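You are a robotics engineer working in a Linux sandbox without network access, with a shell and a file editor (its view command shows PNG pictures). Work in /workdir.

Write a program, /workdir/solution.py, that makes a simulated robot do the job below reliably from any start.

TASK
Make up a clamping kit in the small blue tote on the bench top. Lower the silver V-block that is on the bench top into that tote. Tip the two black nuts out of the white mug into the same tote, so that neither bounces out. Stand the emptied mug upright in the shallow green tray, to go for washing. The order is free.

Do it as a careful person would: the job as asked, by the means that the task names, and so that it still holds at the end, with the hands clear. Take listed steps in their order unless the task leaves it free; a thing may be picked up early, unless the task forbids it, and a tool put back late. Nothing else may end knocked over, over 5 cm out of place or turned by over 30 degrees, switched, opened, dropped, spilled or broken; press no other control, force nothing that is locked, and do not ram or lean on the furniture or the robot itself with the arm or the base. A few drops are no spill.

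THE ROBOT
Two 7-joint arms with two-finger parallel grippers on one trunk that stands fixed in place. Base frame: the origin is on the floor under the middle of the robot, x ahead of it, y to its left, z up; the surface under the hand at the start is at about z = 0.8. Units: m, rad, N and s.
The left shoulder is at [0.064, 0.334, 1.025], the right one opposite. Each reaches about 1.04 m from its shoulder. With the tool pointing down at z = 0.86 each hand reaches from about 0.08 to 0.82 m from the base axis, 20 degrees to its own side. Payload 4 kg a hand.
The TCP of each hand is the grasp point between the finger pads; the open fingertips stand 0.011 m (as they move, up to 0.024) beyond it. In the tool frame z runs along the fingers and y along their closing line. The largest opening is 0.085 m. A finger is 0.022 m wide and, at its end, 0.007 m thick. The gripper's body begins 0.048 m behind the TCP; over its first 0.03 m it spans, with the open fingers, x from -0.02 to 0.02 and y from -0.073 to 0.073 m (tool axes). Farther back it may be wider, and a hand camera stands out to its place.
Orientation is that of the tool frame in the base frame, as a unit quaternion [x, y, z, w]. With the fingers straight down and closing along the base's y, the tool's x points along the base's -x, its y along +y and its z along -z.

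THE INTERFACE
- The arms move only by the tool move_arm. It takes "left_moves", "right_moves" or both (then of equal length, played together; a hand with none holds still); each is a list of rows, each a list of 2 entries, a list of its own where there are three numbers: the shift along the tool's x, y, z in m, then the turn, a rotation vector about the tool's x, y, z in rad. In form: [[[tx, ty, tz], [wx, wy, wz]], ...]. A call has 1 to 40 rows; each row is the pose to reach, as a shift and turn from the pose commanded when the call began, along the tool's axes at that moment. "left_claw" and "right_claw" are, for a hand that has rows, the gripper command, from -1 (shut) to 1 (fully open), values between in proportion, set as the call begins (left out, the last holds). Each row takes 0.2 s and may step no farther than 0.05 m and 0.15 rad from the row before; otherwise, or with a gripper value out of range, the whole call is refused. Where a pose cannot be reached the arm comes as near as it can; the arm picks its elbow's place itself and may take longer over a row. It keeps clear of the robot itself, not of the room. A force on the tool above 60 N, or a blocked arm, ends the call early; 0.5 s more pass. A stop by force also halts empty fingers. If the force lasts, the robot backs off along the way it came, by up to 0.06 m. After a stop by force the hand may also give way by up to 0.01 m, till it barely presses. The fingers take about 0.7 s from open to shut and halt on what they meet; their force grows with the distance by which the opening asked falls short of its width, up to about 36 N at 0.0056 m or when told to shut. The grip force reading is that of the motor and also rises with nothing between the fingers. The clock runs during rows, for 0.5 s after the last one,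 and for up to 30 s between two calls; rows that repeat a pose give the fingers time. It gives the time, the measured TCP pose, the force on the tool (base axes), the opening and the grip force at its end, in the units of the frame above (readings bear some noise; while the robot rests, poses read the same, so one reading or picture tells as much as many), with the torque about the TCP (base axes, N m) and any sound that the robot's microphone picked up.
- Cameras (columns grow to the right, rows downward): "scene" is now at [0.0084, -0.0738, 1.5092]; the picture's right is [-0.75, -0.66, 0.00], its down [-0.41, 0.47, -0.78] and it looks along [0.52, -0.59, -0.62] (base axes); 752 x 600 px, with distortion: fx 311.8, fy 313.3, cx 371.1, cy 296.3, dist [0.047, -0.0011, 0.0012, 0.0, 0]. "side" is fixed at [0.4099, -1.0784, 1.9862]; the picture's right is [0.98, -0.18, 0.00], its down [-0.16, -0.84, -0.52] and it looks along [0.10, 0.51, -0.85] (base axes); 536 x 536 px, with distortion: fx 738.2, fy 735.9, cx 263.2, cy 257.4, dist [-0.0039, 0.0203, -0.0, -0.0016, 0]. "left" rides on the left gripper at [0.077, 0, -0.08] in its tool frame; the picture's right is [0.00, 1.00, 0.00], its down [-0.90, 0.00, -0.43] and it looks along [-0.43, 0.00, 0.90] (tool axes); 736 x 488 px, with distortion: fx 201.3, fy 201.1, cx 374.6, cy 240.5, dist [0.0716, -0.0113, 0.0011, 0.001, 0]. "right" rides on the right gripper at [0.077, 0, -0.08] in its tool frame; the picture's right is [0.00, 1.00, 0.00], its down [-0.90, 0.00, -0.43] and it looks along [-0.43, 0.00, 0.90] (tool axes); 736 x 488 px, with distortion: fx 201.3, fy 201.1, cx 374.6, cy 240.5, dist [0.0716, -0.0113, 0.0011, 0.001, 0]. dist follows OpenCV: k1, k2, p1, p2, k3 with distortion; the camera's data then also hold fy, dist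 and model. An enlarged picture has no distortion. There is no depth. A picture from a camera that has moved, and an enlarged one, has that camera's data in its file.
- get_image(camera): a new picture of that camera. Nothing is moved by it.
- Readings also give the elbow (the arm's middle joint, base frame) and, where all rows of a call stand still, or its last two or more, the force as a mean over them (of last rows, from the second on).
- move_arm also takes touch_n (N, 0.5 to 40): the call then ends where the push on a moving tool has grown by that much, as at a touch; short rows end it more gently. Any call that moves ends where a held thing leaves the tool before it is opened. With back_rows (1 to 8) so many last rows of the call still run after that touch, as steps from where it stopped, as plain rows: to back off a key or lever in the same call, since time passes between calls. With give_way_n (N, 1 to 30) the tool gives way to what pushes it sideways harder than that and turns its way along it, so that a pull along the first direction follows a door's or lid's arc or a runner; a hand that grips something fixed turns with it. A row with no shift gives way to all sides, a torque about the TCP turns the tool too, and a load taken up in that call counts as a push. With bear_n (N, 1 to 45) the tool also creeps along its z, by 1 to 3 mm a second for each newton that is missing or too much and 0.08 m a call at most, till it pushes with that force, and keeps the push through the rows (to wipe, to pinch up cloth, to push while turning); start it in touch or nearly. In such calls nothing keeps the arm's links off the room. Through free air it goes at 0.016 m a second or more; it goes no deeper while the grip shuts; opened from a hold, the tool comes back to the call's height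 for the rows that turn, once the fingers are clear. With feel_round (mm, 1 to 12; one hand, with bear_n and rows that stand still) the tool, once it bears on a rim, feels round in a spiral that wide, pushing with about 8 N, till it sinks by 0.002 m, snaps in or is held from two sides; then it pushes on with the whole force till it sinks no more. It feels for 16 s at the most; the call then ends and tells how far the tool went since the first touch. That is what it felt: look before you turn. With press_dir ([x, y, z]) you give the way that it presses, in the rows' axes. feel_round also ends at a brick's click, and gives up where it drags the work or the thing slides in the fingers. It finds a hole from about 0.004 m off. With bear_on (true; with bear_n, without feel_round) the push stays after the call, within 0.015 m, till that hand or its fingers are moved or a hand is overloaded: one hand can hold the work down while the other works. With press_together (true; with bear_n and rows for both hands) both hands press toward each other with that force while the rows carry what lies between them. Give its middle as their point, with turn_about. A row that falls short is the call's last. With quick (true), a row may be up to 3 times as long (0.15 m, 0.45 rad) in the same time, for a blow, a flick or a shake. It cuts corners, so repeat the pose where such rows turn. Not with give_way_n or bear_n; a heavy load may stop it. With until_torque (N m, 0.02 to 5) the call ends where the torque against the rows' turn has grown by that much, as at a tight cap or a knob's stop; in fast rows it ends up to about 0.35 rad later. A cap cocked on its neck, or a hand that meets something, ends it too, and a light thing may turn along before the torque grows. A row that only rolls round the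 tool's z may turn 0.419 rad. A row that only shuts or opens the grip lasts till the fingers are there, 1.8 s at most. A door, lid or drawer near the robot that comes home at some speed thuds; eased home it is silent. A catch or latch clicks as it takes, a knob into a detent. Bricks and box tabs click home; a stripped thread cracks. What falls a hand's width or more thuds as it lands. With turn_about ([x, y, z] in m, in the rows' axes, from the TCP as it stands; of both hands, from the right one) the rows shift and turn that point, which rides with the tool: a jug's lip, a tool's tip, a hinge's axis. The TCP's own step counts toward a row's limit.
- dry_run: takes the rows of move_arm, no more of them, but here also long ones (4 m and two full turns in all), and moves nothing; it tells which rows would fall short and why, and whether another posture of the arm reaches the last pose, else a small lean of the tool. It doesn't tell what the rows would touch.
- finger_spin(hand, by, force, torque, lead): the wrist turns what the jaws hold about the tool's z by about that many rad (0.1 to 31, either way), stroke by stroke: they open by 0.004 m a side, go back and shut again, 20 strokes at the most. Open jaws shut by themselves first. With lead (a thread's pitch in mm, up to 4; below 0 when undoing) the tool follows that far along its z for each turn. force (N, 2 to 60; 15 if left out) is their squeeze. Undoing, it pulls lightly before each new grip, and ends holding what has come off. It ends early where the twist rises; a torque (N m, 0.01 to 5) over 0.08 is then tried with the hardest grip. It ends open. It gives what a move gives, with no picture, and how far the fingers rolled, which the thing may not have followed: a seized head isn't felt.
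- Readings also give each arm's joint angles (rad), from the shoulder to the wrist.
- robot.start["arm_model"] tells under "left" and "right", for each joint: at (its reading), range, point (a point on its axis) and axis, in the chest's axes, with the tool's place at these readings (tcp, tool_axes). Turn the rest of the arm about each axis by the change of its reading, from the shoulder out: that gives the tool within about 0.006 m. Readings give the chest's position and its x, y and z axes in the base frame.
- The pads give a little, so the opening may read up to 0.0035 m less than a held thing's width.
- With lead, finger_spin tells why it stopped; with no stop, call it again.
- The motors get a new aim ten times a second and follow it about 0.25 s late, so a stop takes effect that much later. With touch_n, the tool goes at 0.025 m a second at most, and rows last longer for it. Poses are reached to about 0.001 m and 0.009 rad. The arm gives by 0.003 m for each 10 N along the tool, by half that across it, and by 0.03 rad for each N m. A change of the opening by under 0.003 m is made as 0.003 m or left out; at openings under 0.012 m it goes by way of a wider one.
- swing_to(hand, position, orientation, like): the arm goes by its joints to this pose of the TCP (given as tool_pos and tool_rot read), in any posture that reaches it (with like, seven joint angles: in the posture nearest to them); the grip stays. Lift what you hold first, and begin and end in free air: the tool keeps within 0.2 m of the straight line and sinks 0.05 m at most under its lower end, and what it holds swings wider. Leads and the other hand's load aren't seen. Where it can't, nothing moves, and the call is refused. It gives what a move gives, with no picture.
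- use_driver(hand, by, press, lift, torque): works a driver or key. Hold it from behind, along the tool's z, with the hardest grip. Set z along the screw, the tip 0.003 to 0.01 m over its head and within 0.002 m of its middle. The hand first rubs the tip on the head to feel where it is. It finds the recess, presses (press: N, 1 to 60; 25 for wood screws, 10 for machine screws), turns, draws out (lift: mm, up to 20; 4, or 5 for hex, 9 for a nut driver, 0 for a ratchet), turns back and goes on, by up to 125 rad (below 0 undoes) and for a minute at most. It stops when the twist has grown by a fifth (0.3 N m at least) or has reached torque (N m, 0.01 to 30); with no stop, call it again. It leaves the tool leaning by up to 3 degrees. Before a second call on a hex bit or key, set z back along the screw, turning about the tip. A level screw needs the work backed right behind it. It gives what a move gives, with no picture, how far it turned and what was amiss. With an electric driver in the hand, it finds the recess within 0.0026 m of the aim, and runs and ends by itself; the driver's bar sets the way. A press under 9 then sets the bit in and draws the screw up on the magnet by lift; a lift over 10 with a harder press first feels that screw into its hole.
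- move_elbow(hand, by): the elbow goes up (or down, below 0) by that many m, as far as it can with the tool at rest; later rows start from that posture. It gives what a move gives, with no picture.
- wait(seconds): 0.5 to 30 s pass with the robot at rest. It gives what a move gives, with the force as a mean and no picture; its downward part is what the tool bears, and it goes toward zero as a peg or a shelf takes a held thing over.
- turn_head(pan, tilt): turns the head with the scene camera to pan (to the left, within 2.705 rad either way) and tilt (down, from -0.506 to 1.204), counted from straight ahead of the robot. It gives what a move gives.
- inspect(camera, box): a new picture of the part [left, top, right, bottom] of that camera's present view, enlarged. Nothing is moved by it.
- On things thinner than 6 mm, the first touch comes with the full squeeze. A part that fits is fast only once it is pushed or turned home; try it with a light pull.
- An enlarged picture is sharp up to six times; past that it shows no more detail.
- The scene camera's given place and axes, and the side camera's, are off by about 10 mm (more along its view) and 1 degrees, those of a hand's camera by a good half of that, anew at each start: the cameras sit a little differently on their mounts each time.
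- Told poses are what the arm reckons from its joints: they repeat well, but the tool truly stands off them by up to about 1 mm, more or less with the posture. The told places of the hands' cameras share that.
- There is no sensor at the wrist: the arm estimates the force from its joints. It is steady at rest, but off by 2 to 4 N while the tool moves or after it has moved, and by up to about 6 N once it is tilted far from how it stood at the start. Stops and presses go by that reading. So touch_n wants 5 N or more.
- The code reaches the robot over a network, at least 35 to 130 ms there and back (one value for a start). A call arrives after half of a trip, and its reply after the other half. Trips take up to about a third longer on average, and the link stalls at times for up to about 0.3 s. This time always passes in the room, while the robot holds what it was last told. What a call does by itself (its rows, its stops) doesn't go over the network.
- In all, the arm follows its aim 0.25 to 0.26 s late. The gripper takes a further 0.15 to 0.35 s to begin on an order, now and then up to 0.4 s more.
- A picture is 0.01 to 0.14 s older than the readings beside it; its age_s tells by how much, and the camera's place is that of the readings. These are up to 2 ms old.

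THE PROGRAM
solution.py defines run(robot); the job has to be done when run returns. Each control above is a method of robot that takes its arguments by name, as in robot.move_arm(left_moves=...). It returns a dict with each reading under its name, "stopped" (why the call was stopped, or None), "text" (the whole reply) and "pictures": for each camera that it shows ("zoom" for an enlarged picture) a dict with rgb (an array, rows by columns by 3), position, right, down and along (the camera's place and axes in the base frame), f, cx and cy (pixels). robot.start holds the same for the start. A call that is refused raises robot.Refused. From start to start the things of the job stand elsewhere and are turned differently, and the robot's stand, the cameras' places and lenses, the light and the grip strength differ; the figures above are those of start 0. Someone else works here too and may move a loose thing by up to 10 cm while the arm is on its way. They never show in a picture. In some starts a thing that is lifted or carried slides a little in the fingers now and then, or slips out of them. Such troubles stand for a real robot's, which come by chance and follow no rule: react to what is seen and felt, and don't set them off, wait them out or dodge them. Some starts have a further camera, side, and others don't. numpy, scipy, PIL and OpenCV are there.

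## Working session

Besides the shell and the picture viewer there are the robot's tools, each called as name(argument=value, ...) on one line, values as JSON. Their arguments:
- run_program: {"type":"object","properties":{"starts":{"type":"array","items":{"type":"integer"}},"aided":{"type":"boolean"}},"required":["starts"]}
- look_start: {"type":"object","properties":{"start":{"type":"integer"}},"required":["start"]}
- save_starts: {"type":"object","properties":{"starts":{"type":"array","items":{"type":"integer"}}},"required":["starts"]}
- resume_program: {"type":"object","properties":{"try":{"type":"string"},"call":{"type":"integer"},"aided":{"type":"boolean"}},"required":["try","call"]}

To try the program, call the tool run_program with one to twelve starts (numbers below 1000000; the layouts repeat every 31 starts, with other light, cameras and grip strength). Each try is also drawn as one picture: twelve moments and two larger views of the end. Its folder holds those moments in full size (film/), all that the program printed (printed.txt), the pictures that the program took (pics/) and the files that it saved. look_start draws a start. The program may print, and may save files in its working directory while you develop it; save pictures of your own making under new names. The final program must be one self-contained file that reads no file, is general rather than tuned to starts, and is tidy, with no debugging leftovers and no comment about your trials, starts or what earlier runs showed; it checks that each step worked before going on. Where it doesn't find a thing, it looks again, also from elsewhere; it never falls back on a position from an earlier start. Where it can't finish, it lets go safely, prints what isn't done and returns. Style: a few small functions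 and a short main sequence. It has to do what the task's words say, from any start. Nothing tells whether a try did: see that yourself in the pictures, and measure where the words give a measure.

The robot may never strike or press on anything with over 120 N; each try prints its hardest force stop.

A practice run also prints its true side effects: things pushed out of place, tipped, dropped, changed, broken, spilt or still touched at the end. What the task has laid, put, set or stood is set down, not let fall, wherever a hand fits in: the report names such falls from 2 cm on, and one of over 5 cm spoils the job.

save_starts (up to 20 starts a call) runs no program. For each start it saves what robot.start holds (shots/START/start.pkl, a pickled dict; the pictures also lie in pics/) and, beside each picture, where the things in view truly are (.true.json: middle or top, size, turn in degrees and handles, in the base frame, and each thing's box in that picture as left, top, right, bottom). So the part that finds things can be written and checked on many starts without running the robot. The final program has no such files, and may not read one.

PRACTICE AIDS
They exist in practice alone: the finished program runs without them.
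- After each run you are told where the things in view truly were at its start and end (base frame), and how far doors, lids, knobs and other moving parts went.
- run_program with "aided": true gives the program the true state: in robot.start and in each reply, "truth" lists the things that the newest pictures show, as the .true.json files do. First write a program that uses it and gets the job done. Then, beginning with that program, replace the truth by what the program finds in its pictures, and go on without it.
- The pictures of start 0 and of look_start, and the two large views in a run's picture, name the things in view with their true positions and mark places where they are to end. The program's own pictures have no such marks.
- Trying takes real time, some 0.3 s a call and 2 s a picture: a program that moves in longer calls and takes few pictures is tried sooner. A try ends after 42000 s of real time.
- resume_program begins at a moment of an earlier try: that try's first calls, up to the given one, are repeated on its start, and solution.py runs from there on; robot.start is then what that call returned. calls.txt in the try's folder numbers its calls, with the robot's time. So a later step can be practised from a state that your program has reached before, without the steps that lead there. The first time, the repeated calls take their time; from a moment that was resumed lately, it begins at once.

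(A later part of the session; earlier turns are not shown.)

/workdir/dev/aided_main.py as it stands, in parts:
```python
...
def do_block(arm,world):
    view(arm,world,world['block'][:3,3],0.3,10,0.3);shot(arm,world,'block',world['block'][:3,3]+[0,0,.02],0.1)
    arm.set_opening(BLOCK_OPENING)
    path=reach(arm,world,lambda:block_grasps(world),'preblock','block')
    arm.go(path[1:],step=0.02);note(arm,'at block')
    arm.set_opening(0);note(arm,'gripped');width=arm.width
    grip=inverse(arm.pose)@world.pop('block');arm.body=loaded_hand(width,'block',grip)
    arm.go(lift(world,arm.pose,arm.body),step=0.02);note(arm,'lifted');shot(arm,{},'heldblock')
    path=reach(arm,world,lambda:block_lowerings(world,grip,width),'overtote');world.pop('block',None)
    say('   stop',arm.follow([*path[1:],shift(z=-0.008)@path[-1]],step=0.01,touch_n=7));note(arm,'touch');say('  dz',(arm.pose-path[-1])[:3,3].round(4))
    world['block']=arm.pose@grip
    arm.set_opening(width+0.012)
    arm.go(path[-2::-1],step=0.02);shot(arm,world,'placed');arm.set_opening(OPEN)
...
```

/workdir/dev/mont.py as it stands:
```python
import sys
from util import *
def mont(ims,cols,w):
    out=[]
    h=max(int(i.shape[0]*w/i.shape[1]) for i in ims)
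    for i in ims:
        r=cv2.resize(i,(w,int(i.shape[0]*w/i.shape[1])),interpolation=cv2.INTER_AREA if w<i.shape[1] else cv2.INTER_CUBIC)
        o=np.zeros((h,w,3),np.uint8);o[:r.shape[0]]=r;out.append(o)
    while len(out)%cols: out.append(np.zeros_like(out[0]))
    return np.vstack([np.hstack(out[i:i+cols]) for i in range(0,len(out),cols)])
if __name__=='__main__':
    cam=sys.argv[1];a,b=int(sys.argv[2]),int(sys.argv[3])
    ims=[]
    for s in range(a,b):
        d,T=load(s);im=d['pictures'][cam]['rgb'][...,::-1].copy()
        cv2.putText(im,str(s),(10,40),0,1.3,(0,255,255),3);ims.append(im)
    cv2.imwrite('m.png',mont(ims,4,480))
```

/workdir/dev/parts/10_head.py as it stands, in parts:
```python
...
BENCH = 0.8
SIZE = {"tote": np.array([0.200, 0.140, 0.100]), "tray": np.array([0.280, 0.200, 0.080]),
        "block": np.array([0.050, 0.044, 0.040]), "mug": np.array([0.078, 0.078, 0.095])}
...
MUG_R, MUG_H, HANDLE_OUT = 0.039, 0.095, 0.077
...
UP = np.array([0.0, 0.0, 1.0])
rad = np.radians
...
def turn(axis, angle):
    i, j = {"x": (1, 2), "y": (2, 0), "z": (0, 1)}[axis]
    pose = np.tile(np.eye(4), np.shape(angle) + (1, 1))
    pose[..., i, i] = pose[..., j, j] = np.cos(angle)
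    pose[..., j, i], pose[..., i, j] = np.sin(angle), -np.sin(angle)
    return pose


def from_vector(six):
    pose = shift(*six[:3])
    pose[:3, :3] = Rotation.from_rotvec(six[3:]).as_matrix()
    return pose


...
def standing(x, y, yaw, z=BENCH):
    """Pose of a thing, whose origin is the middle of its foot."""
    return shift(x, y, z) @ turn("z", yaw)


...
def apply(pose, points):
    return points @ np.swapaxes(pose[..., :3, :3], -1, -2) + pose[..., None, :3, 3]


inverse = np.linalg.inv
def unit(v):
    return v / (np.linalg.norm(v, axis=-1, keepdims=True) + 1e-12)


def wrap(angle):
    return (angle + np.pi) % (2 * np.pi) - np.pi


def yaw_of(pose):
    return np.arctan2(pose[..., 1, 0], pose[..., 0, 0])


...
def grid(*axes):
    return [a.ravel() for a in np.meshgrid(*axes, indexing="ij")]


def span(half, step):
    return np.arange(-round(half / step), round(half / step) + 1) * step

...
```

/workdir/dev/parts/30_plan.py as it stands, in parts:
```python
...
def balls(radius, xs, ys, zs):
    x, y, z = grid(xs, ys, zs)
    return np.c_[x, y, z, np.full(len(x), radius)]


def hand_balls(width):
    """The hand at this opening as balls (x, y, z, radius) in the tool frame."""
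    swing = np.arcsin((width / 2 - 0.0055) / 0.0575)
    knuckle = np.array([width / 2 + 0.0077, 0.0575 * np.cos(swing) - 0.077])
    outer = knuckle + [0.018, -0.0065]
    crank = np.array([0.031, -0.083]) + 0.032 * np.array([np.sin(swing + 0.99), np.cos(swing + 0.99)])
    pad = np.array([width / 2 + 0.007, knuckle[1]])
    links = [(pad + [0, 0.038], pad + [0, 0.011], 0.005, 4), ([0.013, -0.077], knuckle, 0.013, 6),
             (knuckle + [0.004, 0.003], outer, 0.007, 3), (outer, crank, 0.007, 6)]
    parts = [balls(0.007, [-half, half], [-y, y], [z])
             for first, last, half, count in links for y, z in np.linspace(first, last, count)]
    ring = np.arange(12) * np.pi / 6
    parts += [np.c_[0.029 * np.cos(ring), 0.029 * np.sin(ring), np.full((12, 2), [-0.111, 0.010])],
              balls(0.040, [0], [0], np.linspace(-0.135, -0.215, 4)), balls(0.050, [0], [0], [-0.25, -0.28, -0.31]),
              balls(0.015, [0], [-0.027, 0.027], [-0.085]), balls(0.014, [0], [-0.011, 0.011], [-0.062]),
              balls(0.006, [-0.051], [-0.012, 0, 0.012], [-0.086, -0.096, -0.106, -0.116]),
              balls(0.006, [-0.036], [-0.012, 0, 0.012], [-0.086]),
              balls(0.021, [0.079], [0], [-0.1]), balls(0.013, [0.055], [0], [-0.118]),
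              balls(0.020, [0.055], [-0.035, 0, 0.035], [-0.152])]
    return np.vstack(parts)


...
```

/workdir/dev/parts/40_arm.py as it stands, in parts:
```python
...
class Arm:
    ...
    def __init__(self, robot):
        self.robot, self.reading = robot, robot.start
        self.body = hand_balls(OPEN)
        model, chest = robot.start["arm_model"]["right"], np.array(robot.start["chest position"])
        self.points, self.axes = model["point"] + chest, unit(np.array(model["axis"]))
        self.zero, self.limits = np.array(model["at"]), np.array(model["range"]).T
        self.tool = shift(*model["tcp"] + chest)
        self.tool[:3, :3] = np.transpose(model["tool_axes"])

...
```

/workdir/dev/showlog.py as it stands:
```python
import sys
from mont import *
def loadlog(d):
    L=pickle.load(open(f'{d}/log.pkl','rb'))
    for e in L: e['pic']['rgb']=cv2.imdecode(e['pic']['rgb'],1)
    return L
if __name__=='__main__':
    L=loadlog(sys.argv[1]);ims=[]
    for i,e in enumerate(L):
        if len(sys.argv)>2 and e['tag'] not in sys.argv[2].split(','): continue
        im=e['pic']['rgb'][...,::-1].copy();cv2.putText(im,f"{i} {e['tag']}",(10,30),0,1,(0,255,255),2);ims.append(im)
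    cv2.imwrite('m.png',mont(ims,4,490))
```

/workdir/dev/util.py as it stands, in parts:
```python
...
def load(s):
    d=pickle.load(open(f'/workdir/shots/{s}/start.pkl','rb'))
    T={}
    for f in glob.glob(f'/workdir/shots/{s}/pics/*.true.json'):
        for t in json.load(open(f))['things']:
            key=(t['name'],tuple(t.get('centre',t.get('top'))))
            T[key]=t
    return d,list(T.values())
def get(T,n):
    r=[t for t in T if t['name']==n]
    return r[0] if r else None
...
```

View /workdir/dev/m.png

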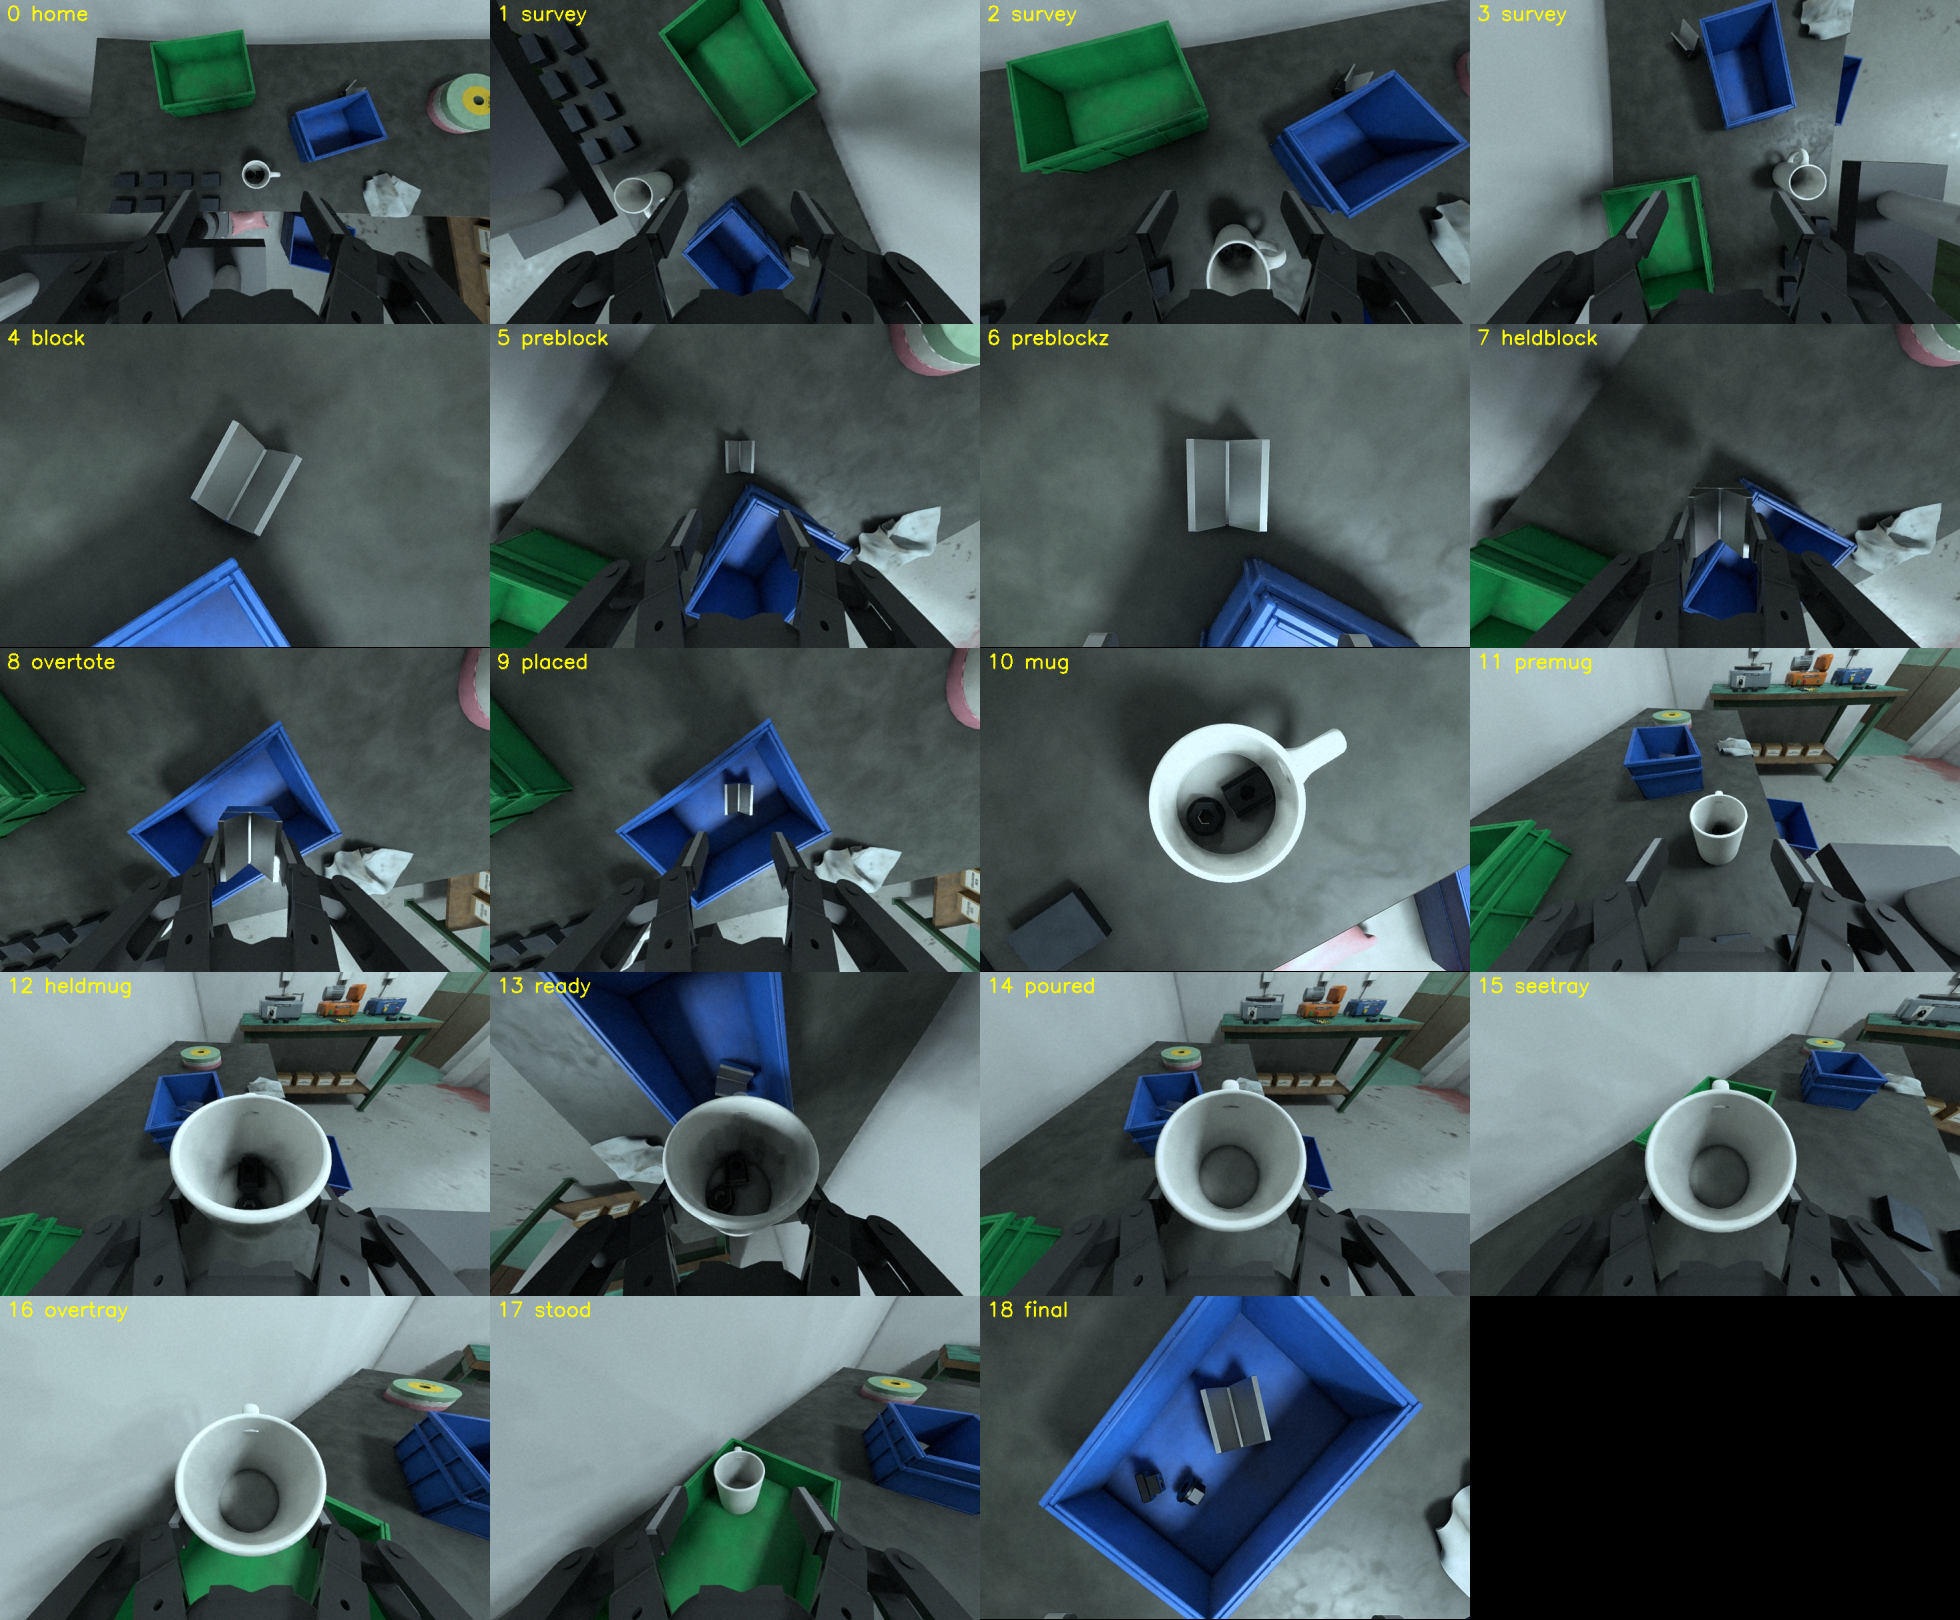

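```bash
cd /workdir/dev && cat > parts/20_see.py <<'EOF'

# ---------------------------------------------------------------- seeing

def border(length, width, height, counts, y=0.0):
    """Rows of point and outward normal round a level rectangle; counts are those of a long and a short side."""
    rows = []
    for sign in (-1, 1):
        rows += [[t * length, y + sign * width / 2, height, 0, sign, 0] for t in np.linspace(-0.42, 0.42, counts[0])]
        rows += [[sign * length / 2, y + t * width, height, sign, 0, 0] for t in np.linspace(-0.36, 0.36, counts[1])]
    return np.array(rows)


def circle(radius, height, count):
    angles = np.arange(count) * 2 * np.pi / count
    normals = np.c_[np.cos(angles), np.sin(angles), 0 * angles]
    return np.c_[radius * normals + height * UP, normals]


# An outline is where a tone of the picture falls outward by the given contrast. Searches step by cell and go round by turns.
Shape = namedtuple("Shape", "outline tone contrast cell turns")
SHAPES = {
    "tote": Shape(border(*SIZE["tote"], (14, 10)), "blue", 0.2, 0.007, rad(np.arange(0, 180, 6))),
    "tray": Shape(border(*SIZE["tray"], (14, 10)), "green", 0.2, 0.007, rad(np.arange(0, 180, 6))),
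    "mug": Shape(circle(MUG_R, MUG_H - 0.001, 32), "white", 0.3, 0.002, [0.0]),
    "block": Shape(np.vstack([border(0.05, 0.004, 0.04, (6, 2), y) for y in (-0.02, 0.02)]), "white", 0.15, 0.002,
                   rad(np.arange(0, 180, 6))),
    "wall": Shape(np.array([[0, y, 0, -1, 0, 0] for y in span(0.45, 0.02)]), "white", 0.3, 0.01, rad(span(66, 3))),
}


class View:
    """A picture of the hand camera, without the part that the hand and its load hide."""

    def __init__(self, picture, tool, body):
        self.picture, self.told = picture, np.eye(4)
        self.told[:3] = np.transpose([picture[key] for key in ("right", "down", "along", "position")])
        hidden = np.zeros(picture["rgb"].shape[:2], np.uint8)
        for centre, radius in zip(apply(inverse(self.told) @ tool, body[:, :3]), body[:, 3] + 0.004):
            if centre[2] > radius + 0.012:
                rim = self.pixels(centre + radius * GLOBE).clip(-3000, 3000)
                cv2.fillConvexPoly(hidden, cv2.convexHull(rim.astype(np.int32)), 1)
        colours = np.log(cv2.GaussianBlur(picture["rgb"].astype(np.float32), (0, 0), 0.6) + 12)
        colours[hidden > 0] = np.nan
        red, green, blue = np.moveaxis(colours, -1, 0)
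        self.tones = {"blue": blue - np.maximum(red, green), "green": green - np.maximum(red, blue),
                      "white": colours.min(-1)}

    def pixels(self, points):
        """Places in the picture of points in the camera's frame."""
        lens, depth = self.picture, points[..., 2].clip(1e-3)
        k1, k2, p1, p2, k3 = lens.get("dist", np.zeros(5))
        x, y = points[..., 0] / depth, points[..., 1] / depth
        r2 = np.minimum(x * x + y * y, 5)
        bend = 1 + r2 * (k1 + r2 * (k2 + r2 * k3)) + 2 * (p1 * y + p2 * x).clip(-0.02, 0.02)
        return np.stack([lens["cx"] + lens["f"] * (x * bend + p2 * r2),
                         lens["cy"] + lens.get("fy", lens["f"]) * (y * bend + p1 * r2)], -1)

    def sample(self, tone, points):
        """A tone at a table of points in the camera's frame; NaN where they are hidden or out of view."""
        places = self.pixels(points).clip(-9, 9999).astype(np.float32)
        return cv2.remap(self.tones[tone], places, None, cv2.INTER_LINEAR, borderValue=np.nan)


GLOBE = unit(np.array(grid(*[span(1, 0.5)] * 3)).T)


class Eye:
    """Finds things by their outlines, and learns how the camera truly sits on the hand."""

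    def __init__(self):
        self.mount = np.zeros(6)

    def camera(self, view, mount=None):
        return view.told @ from_vector(self.mount if mount is None else mount)

    def scan(self, view, name, middle, half):
        """Score and pose of the best match for a thing's outline within a square of the bench."""
        outline, tone, contrast, cell, turns = SHAPES[name]
        count, pad = 2 * round(half / cell) + 1, round(np.hypot(*outline[:, :2].T).max() / cell) + 4
        steps = (np.arange(count + 2 * pad) - pad - count // 2) * cell
        heights = [outline[0, 2], 0] if name in BINS else [outline[0, 2]]
        layers = [np.dstack(np.meshgrid(middle[0] + steps, middle[1] + steps, BENCH + z, indexing="ij")) for z in heights]
        plan = np.minimum.reduce([view.sample(tone, apply(inverse(self.camera(view)), layer)) for layer in layers])
        best = (0, None)
        for yaw in turns:
            inner, outer = (np.round(apply(turn("z", yaw), outline[:, :3] + d * cell * outline[:, 3:]) / cell).astype(int) + pad
                            for d in (-1, 1.5))
            score = np.zeros((count, count), np.float32)
            for (i, j, _), (k, l, _) in zip(inner, outer):
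                score += np.fmin(np.fmax(plan[i:i + count, j:j + count] - plan[k:k + count, l:l + count], 0), 2 * contrast)
            i, j = np.unravel_index(score.argmax(), score.shape)
            found = score[i, j] / (2 * contrast * len(outline)), standing(middle[0] + steps[i + pad], middle[1] + steps[j + pad], yaw)
            best = max(best, found, key=lambda match: match[0])
        return best

    def trace(self, view, name, pose, reach):
        """Look across a thing's outline for its edges; returns the rows seen and those with an edge, and rays to the edges."""
        outline, tone, contrast, cell, _ = SHAPES[name]
        relative = inverse(self.camera(view)) @ pose
        pixel = np.median(apply(relative, outline[:, :3])[:, 2]) / view.picture["f"]
        step = max(pixel / 3, reach / 30)
        offsets = span(reach + 4 * step, step)
        tones = view.sample(tone, apply(relative, outline[:, None, :3] + offsets[:, None] * outline[:, None, 3:]))
        fall = np.nan_to_num(tones[:, :-8] - tones[:, 8:])
        seen = np.isfinite(tones).all(1)
        if name in BINS:
            seen &= ((inverse(relative)[:3, 3] - outline[:, :3]) * outline[:, 3:]).sum(1) < 0
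        weight = (fall - 0.7 * fall.max(1, keepdims=True)).clip(1e-9) * (abs(np.arange(fall.shape[1]) - fall.argmax(1)[:, None]) < 6)
        offset = (weight * offsets[4:-4]).sum(1) / weight.sum(1)
        found = seen & (fall.max(1) > contrast)
        return seen, found, offset, apply(relative, outline[:, :3] + offset[:, None] * outline[:, 3:])

    def fit(self, views, poses, reaches, calibrate=False):
        """Refine the poses of things, and if asked the camera's mount, so that their outlines lie on the edges seen."""
        names = list(poses)

        def moved(x):
            return {name: poses[name] @ standing(*x[3 * k:3 * k + 3], 0) for k, name in enumerate(names)}

        def misses(x):
            places, mount = moved(x), x[-6:] if calibrate else self.mount
            cameras = [self.camera(view, mount) for view in views]
            parts = [x[:3 * len(names)] * np.tile([0.03, 0.03, 0.003], len(names)), mount * [0.15, 0.15, 0.15, 0.08, 0.08, 0.08]]
            for k, name, rows, rays in edges:
                relative = inverse(places[name]) @ cameras[k]
                eye, rays = relative[:3, 3], rays @ relative[:3, :3].T
                hits = eye + rays * ((rows[:, 2] - eye[2]) / rays[:, 2])[:, None]
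                parts.append(((hits - rows[:, :3]) * rows[:, 3:]).sum(1))
            return np.concatenate(parts)

        x = np.r_[np.zeros(3 * len(names)), self.mount if calibrate else []]
        for reach in reaches:
            edges = []
            for (k, view), (name, pose) in itertools.product(enumerate(views), moved(x).items()):
                seen, found, _, rays = self.trace(view, name, pose, reach)
                edges.append((k, name, SHAPES[name].outline[found], rays[found]))
            x = least_squares(misses, x, loss="cauchy", f_scale=reach / 4, x_scale=0.01).x
            if calibrate:
                self.mount = x[-6:]
        self.last = misses(x)
        return moved(x)
EOF
sed -i 's/^BIN_WALL, BIN_FLOOR = .*/BINS, BIN_WALL, BIN_FLOOR = ("tote", "tray"), 0.009, 0.005/' parts/10_head.py
cat > v0.py <<'EOF'
import time,sys,glob
from showlog import *
exec(open('parts/10_head.py').read()+open('parts/20_see.py').read()+open('parts/30_plan.py').read())
np.set_printoptions(precision=1,suppress=True,linewidth=200)
NAMES=dict(block='vee block',tote='small parts tote',mug='mug',tray='finished parts tote')
def truth(e,w=None):
    w={} if w is None else w;tr=e['truth'] or []
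    if isinstance(tr,dict): tr=tr['things']
    for k,n in NAMES.items():
        for t in tr:
            if t['name']==n:
                c=np.array(t.get('centre',t.get('top')));a=rad(t['yaw'])
                if k=='mug': c=c-0.019*np.array([np.cos(a),np.sin(a),0])
                if c[2]<0.87 or k in('tote','tray'): w[k]=standing(c[0],c[1],a,BENCH+(0.005 if (k=='block' and c[2]>.823) or (k=='mug' and c[2]>.85) else 0))
                else: w.pop(k,None)
    return w
def mk(e,body=None): return View(e['pic'],e['pose'],hand_balls(e['width']) if body is None else body)
def err(k,a,b):
    d=(a-b)[:2,3]*1e3;y=np.degrees(wrap(2*(yaw_of(a)-yaw_of(b)))/2)
    return f'{k}({d[0]:.1f},{d[1]:.1f}'+(')' if k=='mug' else f',{y:.1f})')
RUNS=sorted(d for d in glob.glob('../runs/009_*')+glob.glob('../runs/013_*')+glob.glob('../runs/014_*') if glob.glob(d+'/log.pkl'))
def draw(eye,v,w):
    im=v.picture['rgb'].copy();im[np.isnan(v.tones['white'])]//=2;im[np.isnan(v.tones['white']),0]+=60
    for k,p in w.items():
        seen,found,off,rays=eye.trace(v,k,p,0.004)
        for q,s,f in zip(v.pixels(apply(inverse(eye.camera(v))@p,SHAPES[k].outline[:,:3])),seen,found):
            if abs(q).max()<2000: cv2.circle(im,tuple(int(t) for t in q*8),8,(255,255,0) if f else (255,0,0) if s else (0,255,255),-1,cv2.LINE_AA,3)
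    return im[...,::-1]
EOF
cat > v1.py <<'EOF'
from v0 import *
for d in RUNS:
    L=loadlog(d);t0=time.time();T={}
    for e in L[:4]: truth(e,T)
    V=[mk(e) for e in L[:4]];eye=Eye();w={};o=d[8:]
    for k in('tote','tray','mug','wall'):
        s,w[k]=eye.scan(V[0],k,(0.7,-0.35),0.7 if k!='wall' else 0.45);o+=f' {k[:2]}{s:.2f}'
    t1=time.time()
    w=eye.fit(V,w,(0.02,0.012,0.008,0.005,0.003),True)
    print(o,*[err(k,w[k],T[k]) for k in('tote','tray','mug')],'wall %.3f %.1f'%(w['wall'][:3,3]@w['wall'][:3,0],np.degrees(yaw_of(w['wall']))),eye.mount*1e3,'n%d mad%.2f t%.1f %.1f'%(len(eye.last),np.median(abs(eye.last))*1e3,t1-t0,time.time()-t1),flush=True)
    if d==RUNS[0]: cv2.imwrite('m.png',mont([draw(eye,v,w) for v in V],2,736))
EOF
python v1.py
```

```text
009_start1 to0.99 tr0.95 mu0.72 wa1.00 tote(5.9,4.0,0.9) tray(-7.7,-5.2,1.2) mug(0.5,-3.0) wall 0.901 1.1 [ 4.8  5.1 -2.4  5.1 -0.6 -9.9] n376 mad0.58 t0.4 0.7
009_start10 to0.92 tr0.98 mu0.54 wa1.00 tote(-1.3,-11.2,-0.6) tray(9.0,4.7,-0.3) mug(0.4,-1.3) wall 0.872 -0.3 [ 1.   3.3  9.3 -3.8  4.2  1.5] n257 mad0.21 t0.4 0.6
009_start11 to0.98 tr0.85 mu0.79 wa1.00 tote(6.9,-15.5,0.4) tray(8.4,7.5,-0.7) mug(1.3,0.5) wall 0.873 0.5 [-1.9  0.4 -1.1 12.3  4.3  1.2] n296 mad0.37 t0.4 0.6
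009_start2 to0.70 tr0.75 mu0.56 wa0.96 tote(8.0,-2.4,0.3) tray(1.2,-2.6,0.4) mug(0.4,1.1) wall 0.912 0.3 [ 3.4 -1.8 13.5 -6.   0.2 -7.6] n389 mad0.28 t0.4 0.5
009_start3 to0.99 tr1.00 mu0.94 wa0.98 tote(12.4,19.9,0.7) tray(-14.0,-12.8,1.5) mug(3.0,4.3) wall 0.885 1.9 [  0.   -7.3   9.9  -3.5  -0.6 -32.1] n302 mad0.38 t0.4 0.7
009_start5 to1.00 tr0.80 mu0.61 wa0.99 tote(4.1,14.0,-0.3) tray(-0.3,-1.1,-1.0) mug(10.1,10.4) wall 0.860 0.4 [-15.2 -11.3  21.2   2.9  32.1 -13.5] n282 mad0.33 t0.4 0.6
009_start6 to0.67 tr0.86 mu0.73 wa1.00 tote(0.5,-8.0,0.0) tray(3.9,-2.6,1.0) mug(-0.6,-1.0) wall 0.914 0.2 [  0.4   4.3 -13.1   1.1  -4.2   1.8] n362 mad0.27 t0.4 0.6
009_start7 to0.93 tr0.90 mu0.55 wa0.82 tote(12.2,-11.8,-0.7) tray(12.6,5.0,-1.2) mug(12.3,-2.1) wall 0.934 -0.5 [-2.3 -8.4 11.6  5.7 -8.2 13.9] n280 mad0.29 t0.4 0.6
009_start8 to0.60 tr0.88 mu0.89 wa1.00 tote(5.1,-3.4,-0.6) tray(6.1,5.6,-0.2) mug(-0.3,-1.3) wall 0.866 0.0 [ 2.3 -1.1 -0.3 -4.8 -5.5  6.5] n381 mad0.23 t0.4 0.6
009_start9 to0.58 tr0.92 mu0.56 wa0.77 tote(11.9,8.0,-0.2) tray(-7.8,-4.8,-0.5) mug(1.4,-6.8) wall 0.909 -0.2 [-0.9 -4.8 23.8  4.1 -1.7  4.6] n385 mad0.42 t0.4 0.6
013_start20 to0.58 tr0.89 mu0.65 wa0.58 tote(8.6,0.8,-0.7) tray(3.2,8.1,0.5) mug(0.9,-1.5) wall 0.818 44.9 [-0.1 -4.7 -8.8  3.2  4.4  1.7] n397 mad0.33 t0.4 0.7
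013_start22 to0.85 tr0.85 mu0.70 wa0.79 tote(6.0,-2.2,0.6) tray(1.2,3.1,0.0) mug(-0.1,-1.3) wall 0.914 0.3 [  0.8   0.3 -18.4  -2.    9.3  -1.8] n312 mad0.25 t0.4 0.7
013_start30 to0.53 tr0.85 mu0.63 wa0.49 tote(5.0,-0.5,-0.2) tray(6.6,1.0,-0.1) mug(0.8,-2.5) wall 0.646 -34.6 [  1.6  -0.6   4.8  -3.3 -15.3  -3.6] n317 mad0.28 t0.4 0.7
013_start37 to0.66 tr0.90 mu0.56 wa1.00 tote(1.5,-3.0,-0.7) tray(7.1,-3.5,0.3) mug(0.3,-0.5) wall 0.920 -0.3 [-2.9  3.3  2.1  5.8  6.8 -0.4] n345 mad0.33 t0.4 0.7
013_start40 to0.62 tr0.95 mu0.73 wa0.76 tote(13.6,7.8,0.5) tray(-7.6,-0.9,0.0) mug(1.1,-5.4) wall 0.905 0.3 [-3.7  3.8  6.3  3.4  4.9  1.4] n391 mad0.34 t0.4 0.5
013_start56 to0.99 tr0.82 mu0.82 wa0.98 tote(-5.3,-9.7,-0.6) tray(4.8,6.5,-0.2) mug(-1.5,-0.5) wall 0.920 -0.2 [-2.  -2.4  1.2 -7.1  9.8 -2.2] n361 mad0.28 t0.4 0.9
014_start2 to0.71 tr0.75 mu0.56 wa0.95 tote(7.8,-1.4,0.1) tray(1.1,-3.0,0.2) mug(0.1,1.1) wall 0.913 0.2 [ 3.3 -1.7 13.9 -6.   0.1 -5.2] n403 mad0.32 t0.4 0.7
014_start23 to0.72 tr0.95 mu0.95 wa1.00 tote(2.9,-3.7,-0.3) tray(6.3,4.0,-0.6) mug(-1.0,-0.2) wall 0.917 -0.5 [ 5.8  1.1 -3.6 -3.2 -6.8 -6.4] n417 mad0.27 t0.4 0.4
014_start37 to0.65 tr0.90 mu0.56 wa1.00 tote(0.3,-4.6,-0.7) tray(5.5,8.8,0.1) mug(0.2,-0.6) wall 0.922 -0.4 [-2.4  3.7 -0.1  6.4  5.7  0.5] n323 mad0.29 t0.4 0.6
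014_start56 to0.98 tr0.83 mu0.83 wa0.97 tote(-5.2,-9.7,-0.5) tray(3.3,6.6,0.1) mug(-2.8,-1.1) wall 0.918 0.0 [-1.6 -1.2  1.5 -5.8 10.1 -5.3] n367 mad0.29 t0.4 1.3
```

View /workdir/dev/m.png

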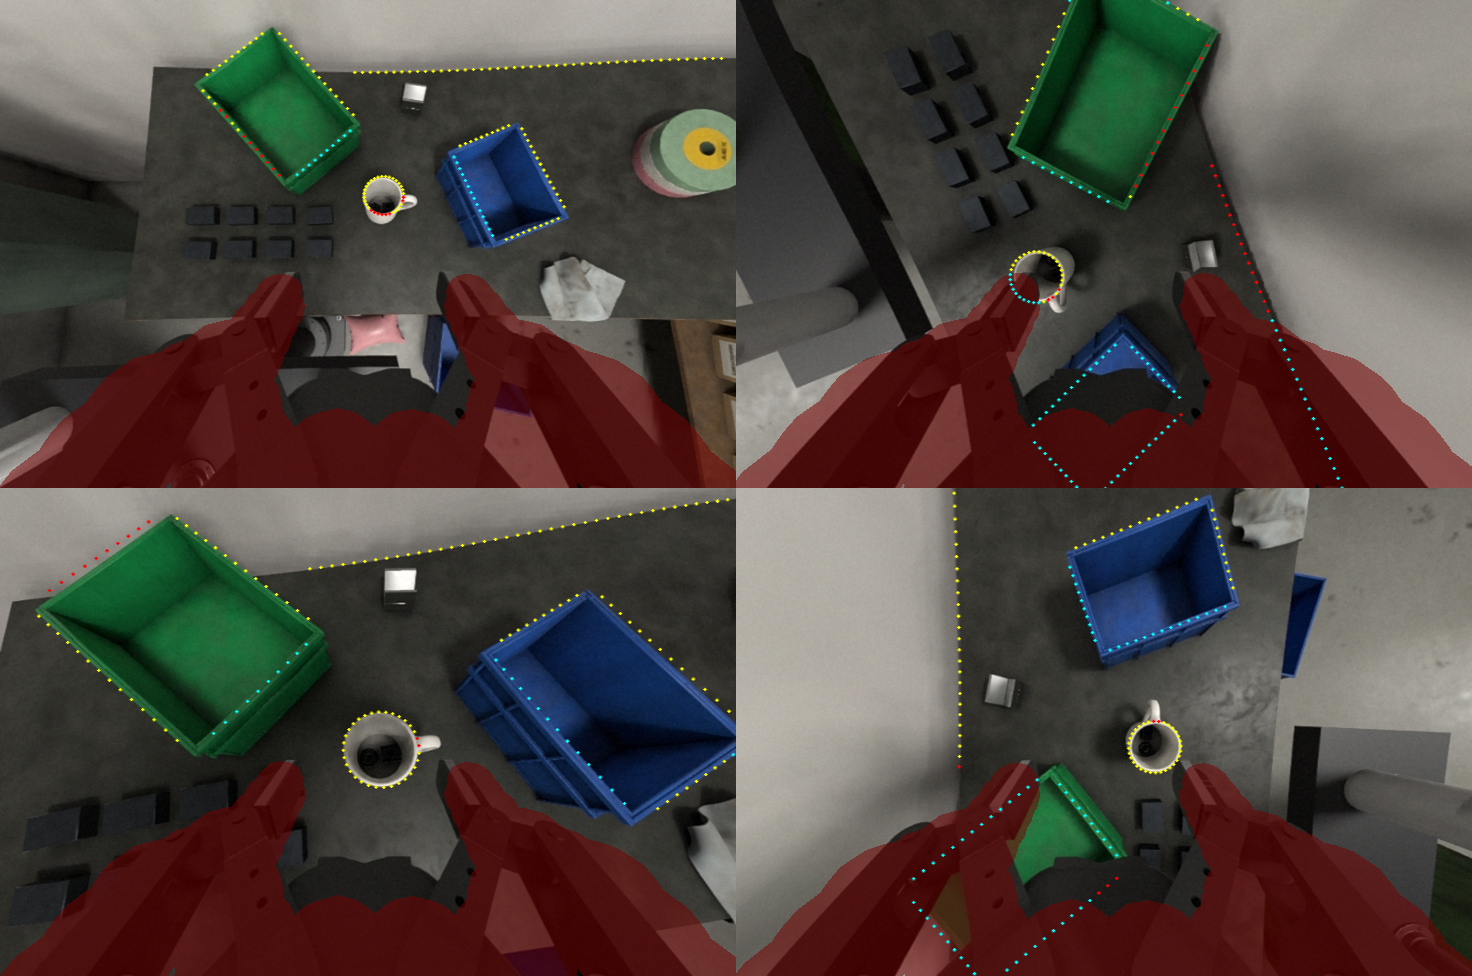

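```bash
cd /workdir/dev && python - <<'EOF'
from util import *
from collections import Counter
C=Counter()
for s in range(40):
    d,T=load(s)
    for t in T:
        if t['name'] in('vee block','small parts tote','mug','finished parts tote','tee nut','flange nut'): C[(t['name'],tuple(t.get('size',[])),'top' in t, (t.get('centre') or t.get('top'))[2])]+=1
for k in sorted(C): print(k,C[k])
d,T=load(1)
for t in T:
    if 'tote' in t['name'] or t['name']=='mug': print(t)
EOF
cat > v2.py <<'EOF'
from v0 import *
L=loadlog('../runs/'+sys.argv[1]);ims=[]
T={}
for e in L[:4]: truth(e,T)
for e in L[:4]:
    v=mk(e)
    for k in('tote','tray'):
        h=SIZE[k][2];X,Y=np.meshgrid(span(.18,.001),span(.14,.001))
        uv=v.pixels(apply(inverse(v.told)@T[k],np.dstack([X,Y,X*0+h]))).astype(np.float32)
        im=cv2.remap(e['pic']['rgb'],uv,None,cv2.INTER_LINEAR)[...,::-1].copy()
        a,b=(SIZE[k][:2]*500).astype(int);cv2.rectangle(im,(180-a,140-b),(180+a,140+b),(0,255,255),1);ims.append(im)
cv2.imwrite('m.png',mont(ims,4,400))
EOF
python v2.py 009_start8
```

```text
('finished parts tote', (0.264, 0.184), True, 0.805) 40
('finished parts tote', (0.28, 0.2, 0.08), False, 0.84) 6
('flange nut', (0.027, 0.027, 0.016), False, 0.815) 35
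('mug', (0.116, 0.078, 0.095), False, 0.847) 40
('small parts tote', (0.2, 0.14, 0.1), False, 0.85) 40
('tee nut', (0.028, 0.025, 0.018), False, 0.816) 32
('vee block', (0.05, 0.044, 0.04), False, 0.82) 40
{'name': 'small parts tote', 'centre': [0.574, -0.66, 0.85], 'size': [0.2, 0.14, 0.1], 'yaw': 22.0, 'tilt': 0, 'foot_top_z': [0.8, 0.9], 'box': [-14, 178, 169, 308]}
{'name': 'mug', 'centre': [0.554, -0.438, 0.847], 'size': [0.116, 0.078, 0.095], 'yaw': -90.0, 'tilt': 0, 'foot_top_z': [0.8, 0.895], 'handles': [[0.554, -0.492, 0.855]], 'box': [152, 210, 236, 263]}
{'name': 'finished parts tote', 'top': [0.76, -0.199, 0.805], 'size': [0.264, 0.184], 'yaw': -139.0}
```

View /workdir/dev/m.png

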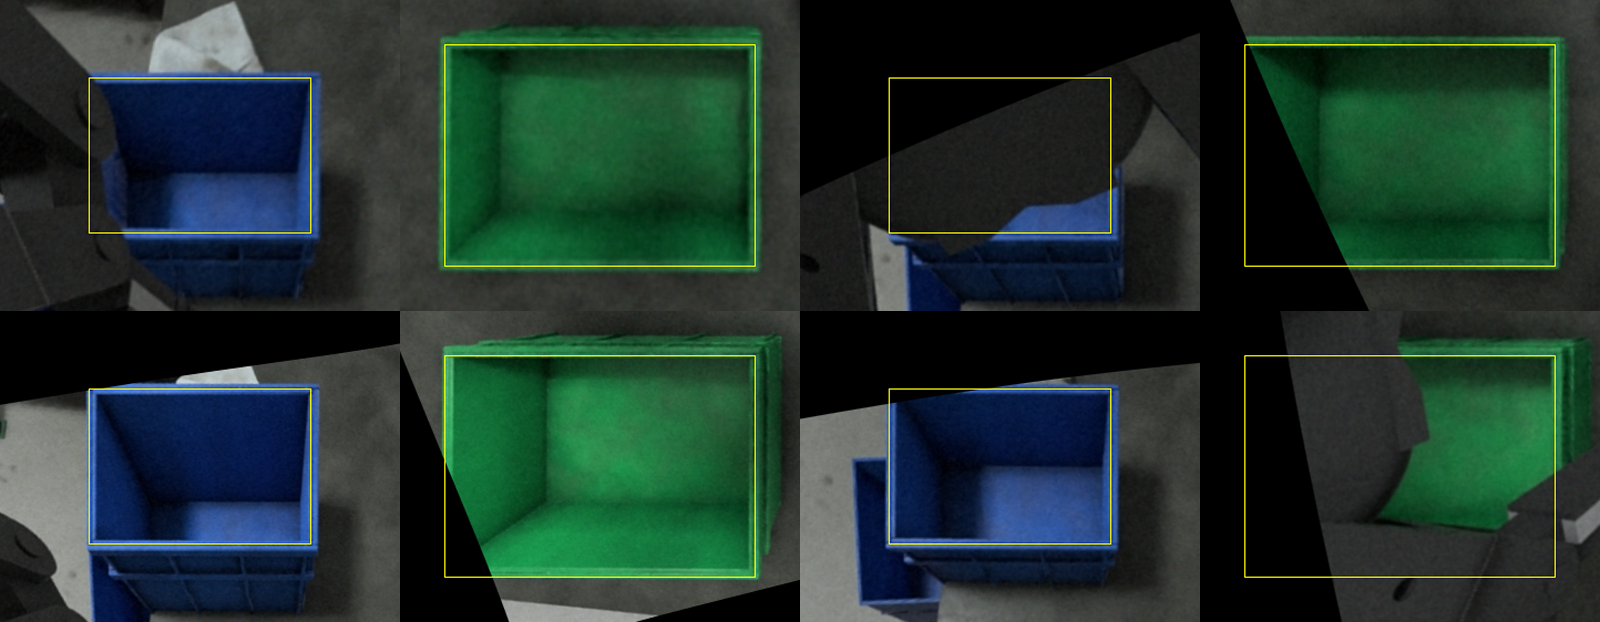

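```bash
cd /workdir/dev && python - <<'EOF'
s=open('parts/30_plan.py').read()
s=s.replace("balls(0.015, [0], [-0.027, 0.027], [-0.085]), balls(0.014, [0], [-0.011, 0.011], [-0.062]),","balls(0.015, [0], [-0.027, 0.027], [-0.085]), balls(0.008, [-0.012, 0.012], span(0.016, 0.008), [-0.056]),")
open('parts/30_plan.py','w').write(s)
s=open('parts/20_see.py').read()
s=s.replace('border(*SIZE["tote"], (14, 10))','border(*SIZE["tote"] + FLANGE, (14, 10))').replace('border(*SIZE["tray"], (14, 10))','border(*SIZE["tray"] + FLANGE, (14, 10))')
s=s.replace("body[:, 3] + 0.004","body[:, 3] + 0.002")
open('parts/20_see.py','w').write(s)
s=open('parts/10_head.py').read()
s=s.replace('0.009, 0.005\n','0.009, 0.005\nFLANGE = np.array([0.009, 0.009, 0])\n')
open('parts/10_head.py','w').write(s)
EOF
cat > v3.py <<'EOF'
from v0 import *
import scipy.sparse as sp
E=[];M=[];names=['tote','tray','mug','block']
for r,d in enumerate(RUNS):
    L=loadlog(d);T={}
    for e in L[:4]: truth(e,T)
    use=[e for e in L if e['tag'] in('home','survey')]+[e for e in L if e['tag'] in('block','preblock','preblockz')][:3]
    V=[mk(e) for e in use];eye=Eye()
    for reach in(.015,.01,.006,.004,.004):
        ed=[]
        for v,k in itertools.product(V,names):
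            if k=='block' and (reach>.005 or v.picture['f']<300): continue
            seen,f,_,rays=eye.trace(v,k,T[k],reach if k!='block' else .0018);ed.append((r,v.told,k,T[k],SHAPES[k].outline[f],rays[f]))
        def res1(m,ed,sh=np.zeros(12)):
            o=[]
            for _,told,k,p,rows,rays in ed:
                rel=inverse(p)@told@from_vector(m);c=rel[:3,3];ry=rays@rel[:3,:3].T;g=sh[3*names.index(k):][:3]
                hits=c+ry*((rows[:,2]+g[2]-c[2])/ry[:,2])[:,None]
                o.append(((hits-rows[:,:3])*rows[:,3:]).sum(1)-rows[:,3:5]**2@g[:2])
            return np.concatenate(o)
        eye.mount=least_squares(res1,eye.mount,args=(ed,),loss='cauchy',f_scale=reach/4,x_scale=.01).x
    E.append(ed);M.append(eye.mount)
    if r==1: cv2.imwrite('m.png',mont([draw(eye,v,T) for v in V[1:7]],3,640))
sh=np.zeros(12)
n=[len(res1(m,ed)) for m,ed in zip(M,E)];S=sp.lil_matrix((sum(n),12+6*len(n)));S[:,:12]=1;a=0
for i,c in enumerate(n): S[a:a+c,12+6*i:18+6*i]=1;a+=c
f=lambda x:np.concatenate([res1(x[12+6*i:18+6*i],ed,x[:12]) for i,ed in enumerate(E)])
x=least_squares(f,np.r_[sh,np.ravel(M)],jac_sparsity=S,loss='cauchy',f_scale=.001,x_scale=.01,max_nfev=40).x
print(x[:12].reshape(4,3)*1e3);print(np.median(abs(f(x)))*1e3)
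for d,m in zip(RUNS,x[12:].reshape(-1,6)): print(d[8:],m*1e3)
pickle.dump(dict(zip(RUNS,x[12:].reshape(-1,6))),open('mounts.pkl','wb'))
EOF
python v3.py
```

```text
[[ 1.3  1.6 -1.5]
 [ 2.1  2.2 -2. ]
 [ 1.5  1.8  0.1]
 [-0.1  0.1 -1.1]]
0.5303340480283454
009_start1 [  3.6   3.3 -13.2  -0.1  -3.2   7.4]
009_start10 [ 0.7  5.  11.4 -2.4  2.7 -2.6]
009_start11 [ 3.4 -1.6  2.3  0.6 -5.7  1.2]
009_start2 [ 3.8 -0.  10.1 -5.1  0.2  2.7]
009_start3 [ 4.8 -5.  -8.8 -5.4 -3.  -3.1]
009_start5 [ -4.    7.4  12.4  25.7  27.  -16. ]
009_start6 [  0.8   4.5 -12.5   2.4  -6.3   7.5]
009_start7 [ -1.7   3.5   9.9   3.  -11.5   1.4]
009_start8 [  1.   -3.3  -0.7 -10.4  -2.9  10.6]
009_start9 [-2.1 -4.6 13.3  5.3  0.4 -1.1]
013_start20 [-1.2 -4.3 -6.7  3.7  5.6  0.8]
013_start22 [  0.9   0.8 -18.6   0.3   7.3   1.3]
013_start30 [ -0.8  -0.4   4.5  -2.7 -13.5  -5.2]
013_start37 [-4.5  3.1  1.4  4.8 11.2 -1.9]
013_start40 [-1.5  6.1 -4.7  7.5  2.   4.7]
013_start56 [-2.2 -2.9  3.5 -7.3  8.2 -4.2]
014_start2 [ 3.9  0.2 10.3 -4.4  0.4  2.3]
014_start23 [  4.4   0.4  -3.8  -3.2  -3.6 -10. ]
014_start37 [-4.5  3.   1.5  5.1 11.1 -2.5]
014_start56 [-2.8 -2.9  3.7 -6.7  9.8 -3.3]
```

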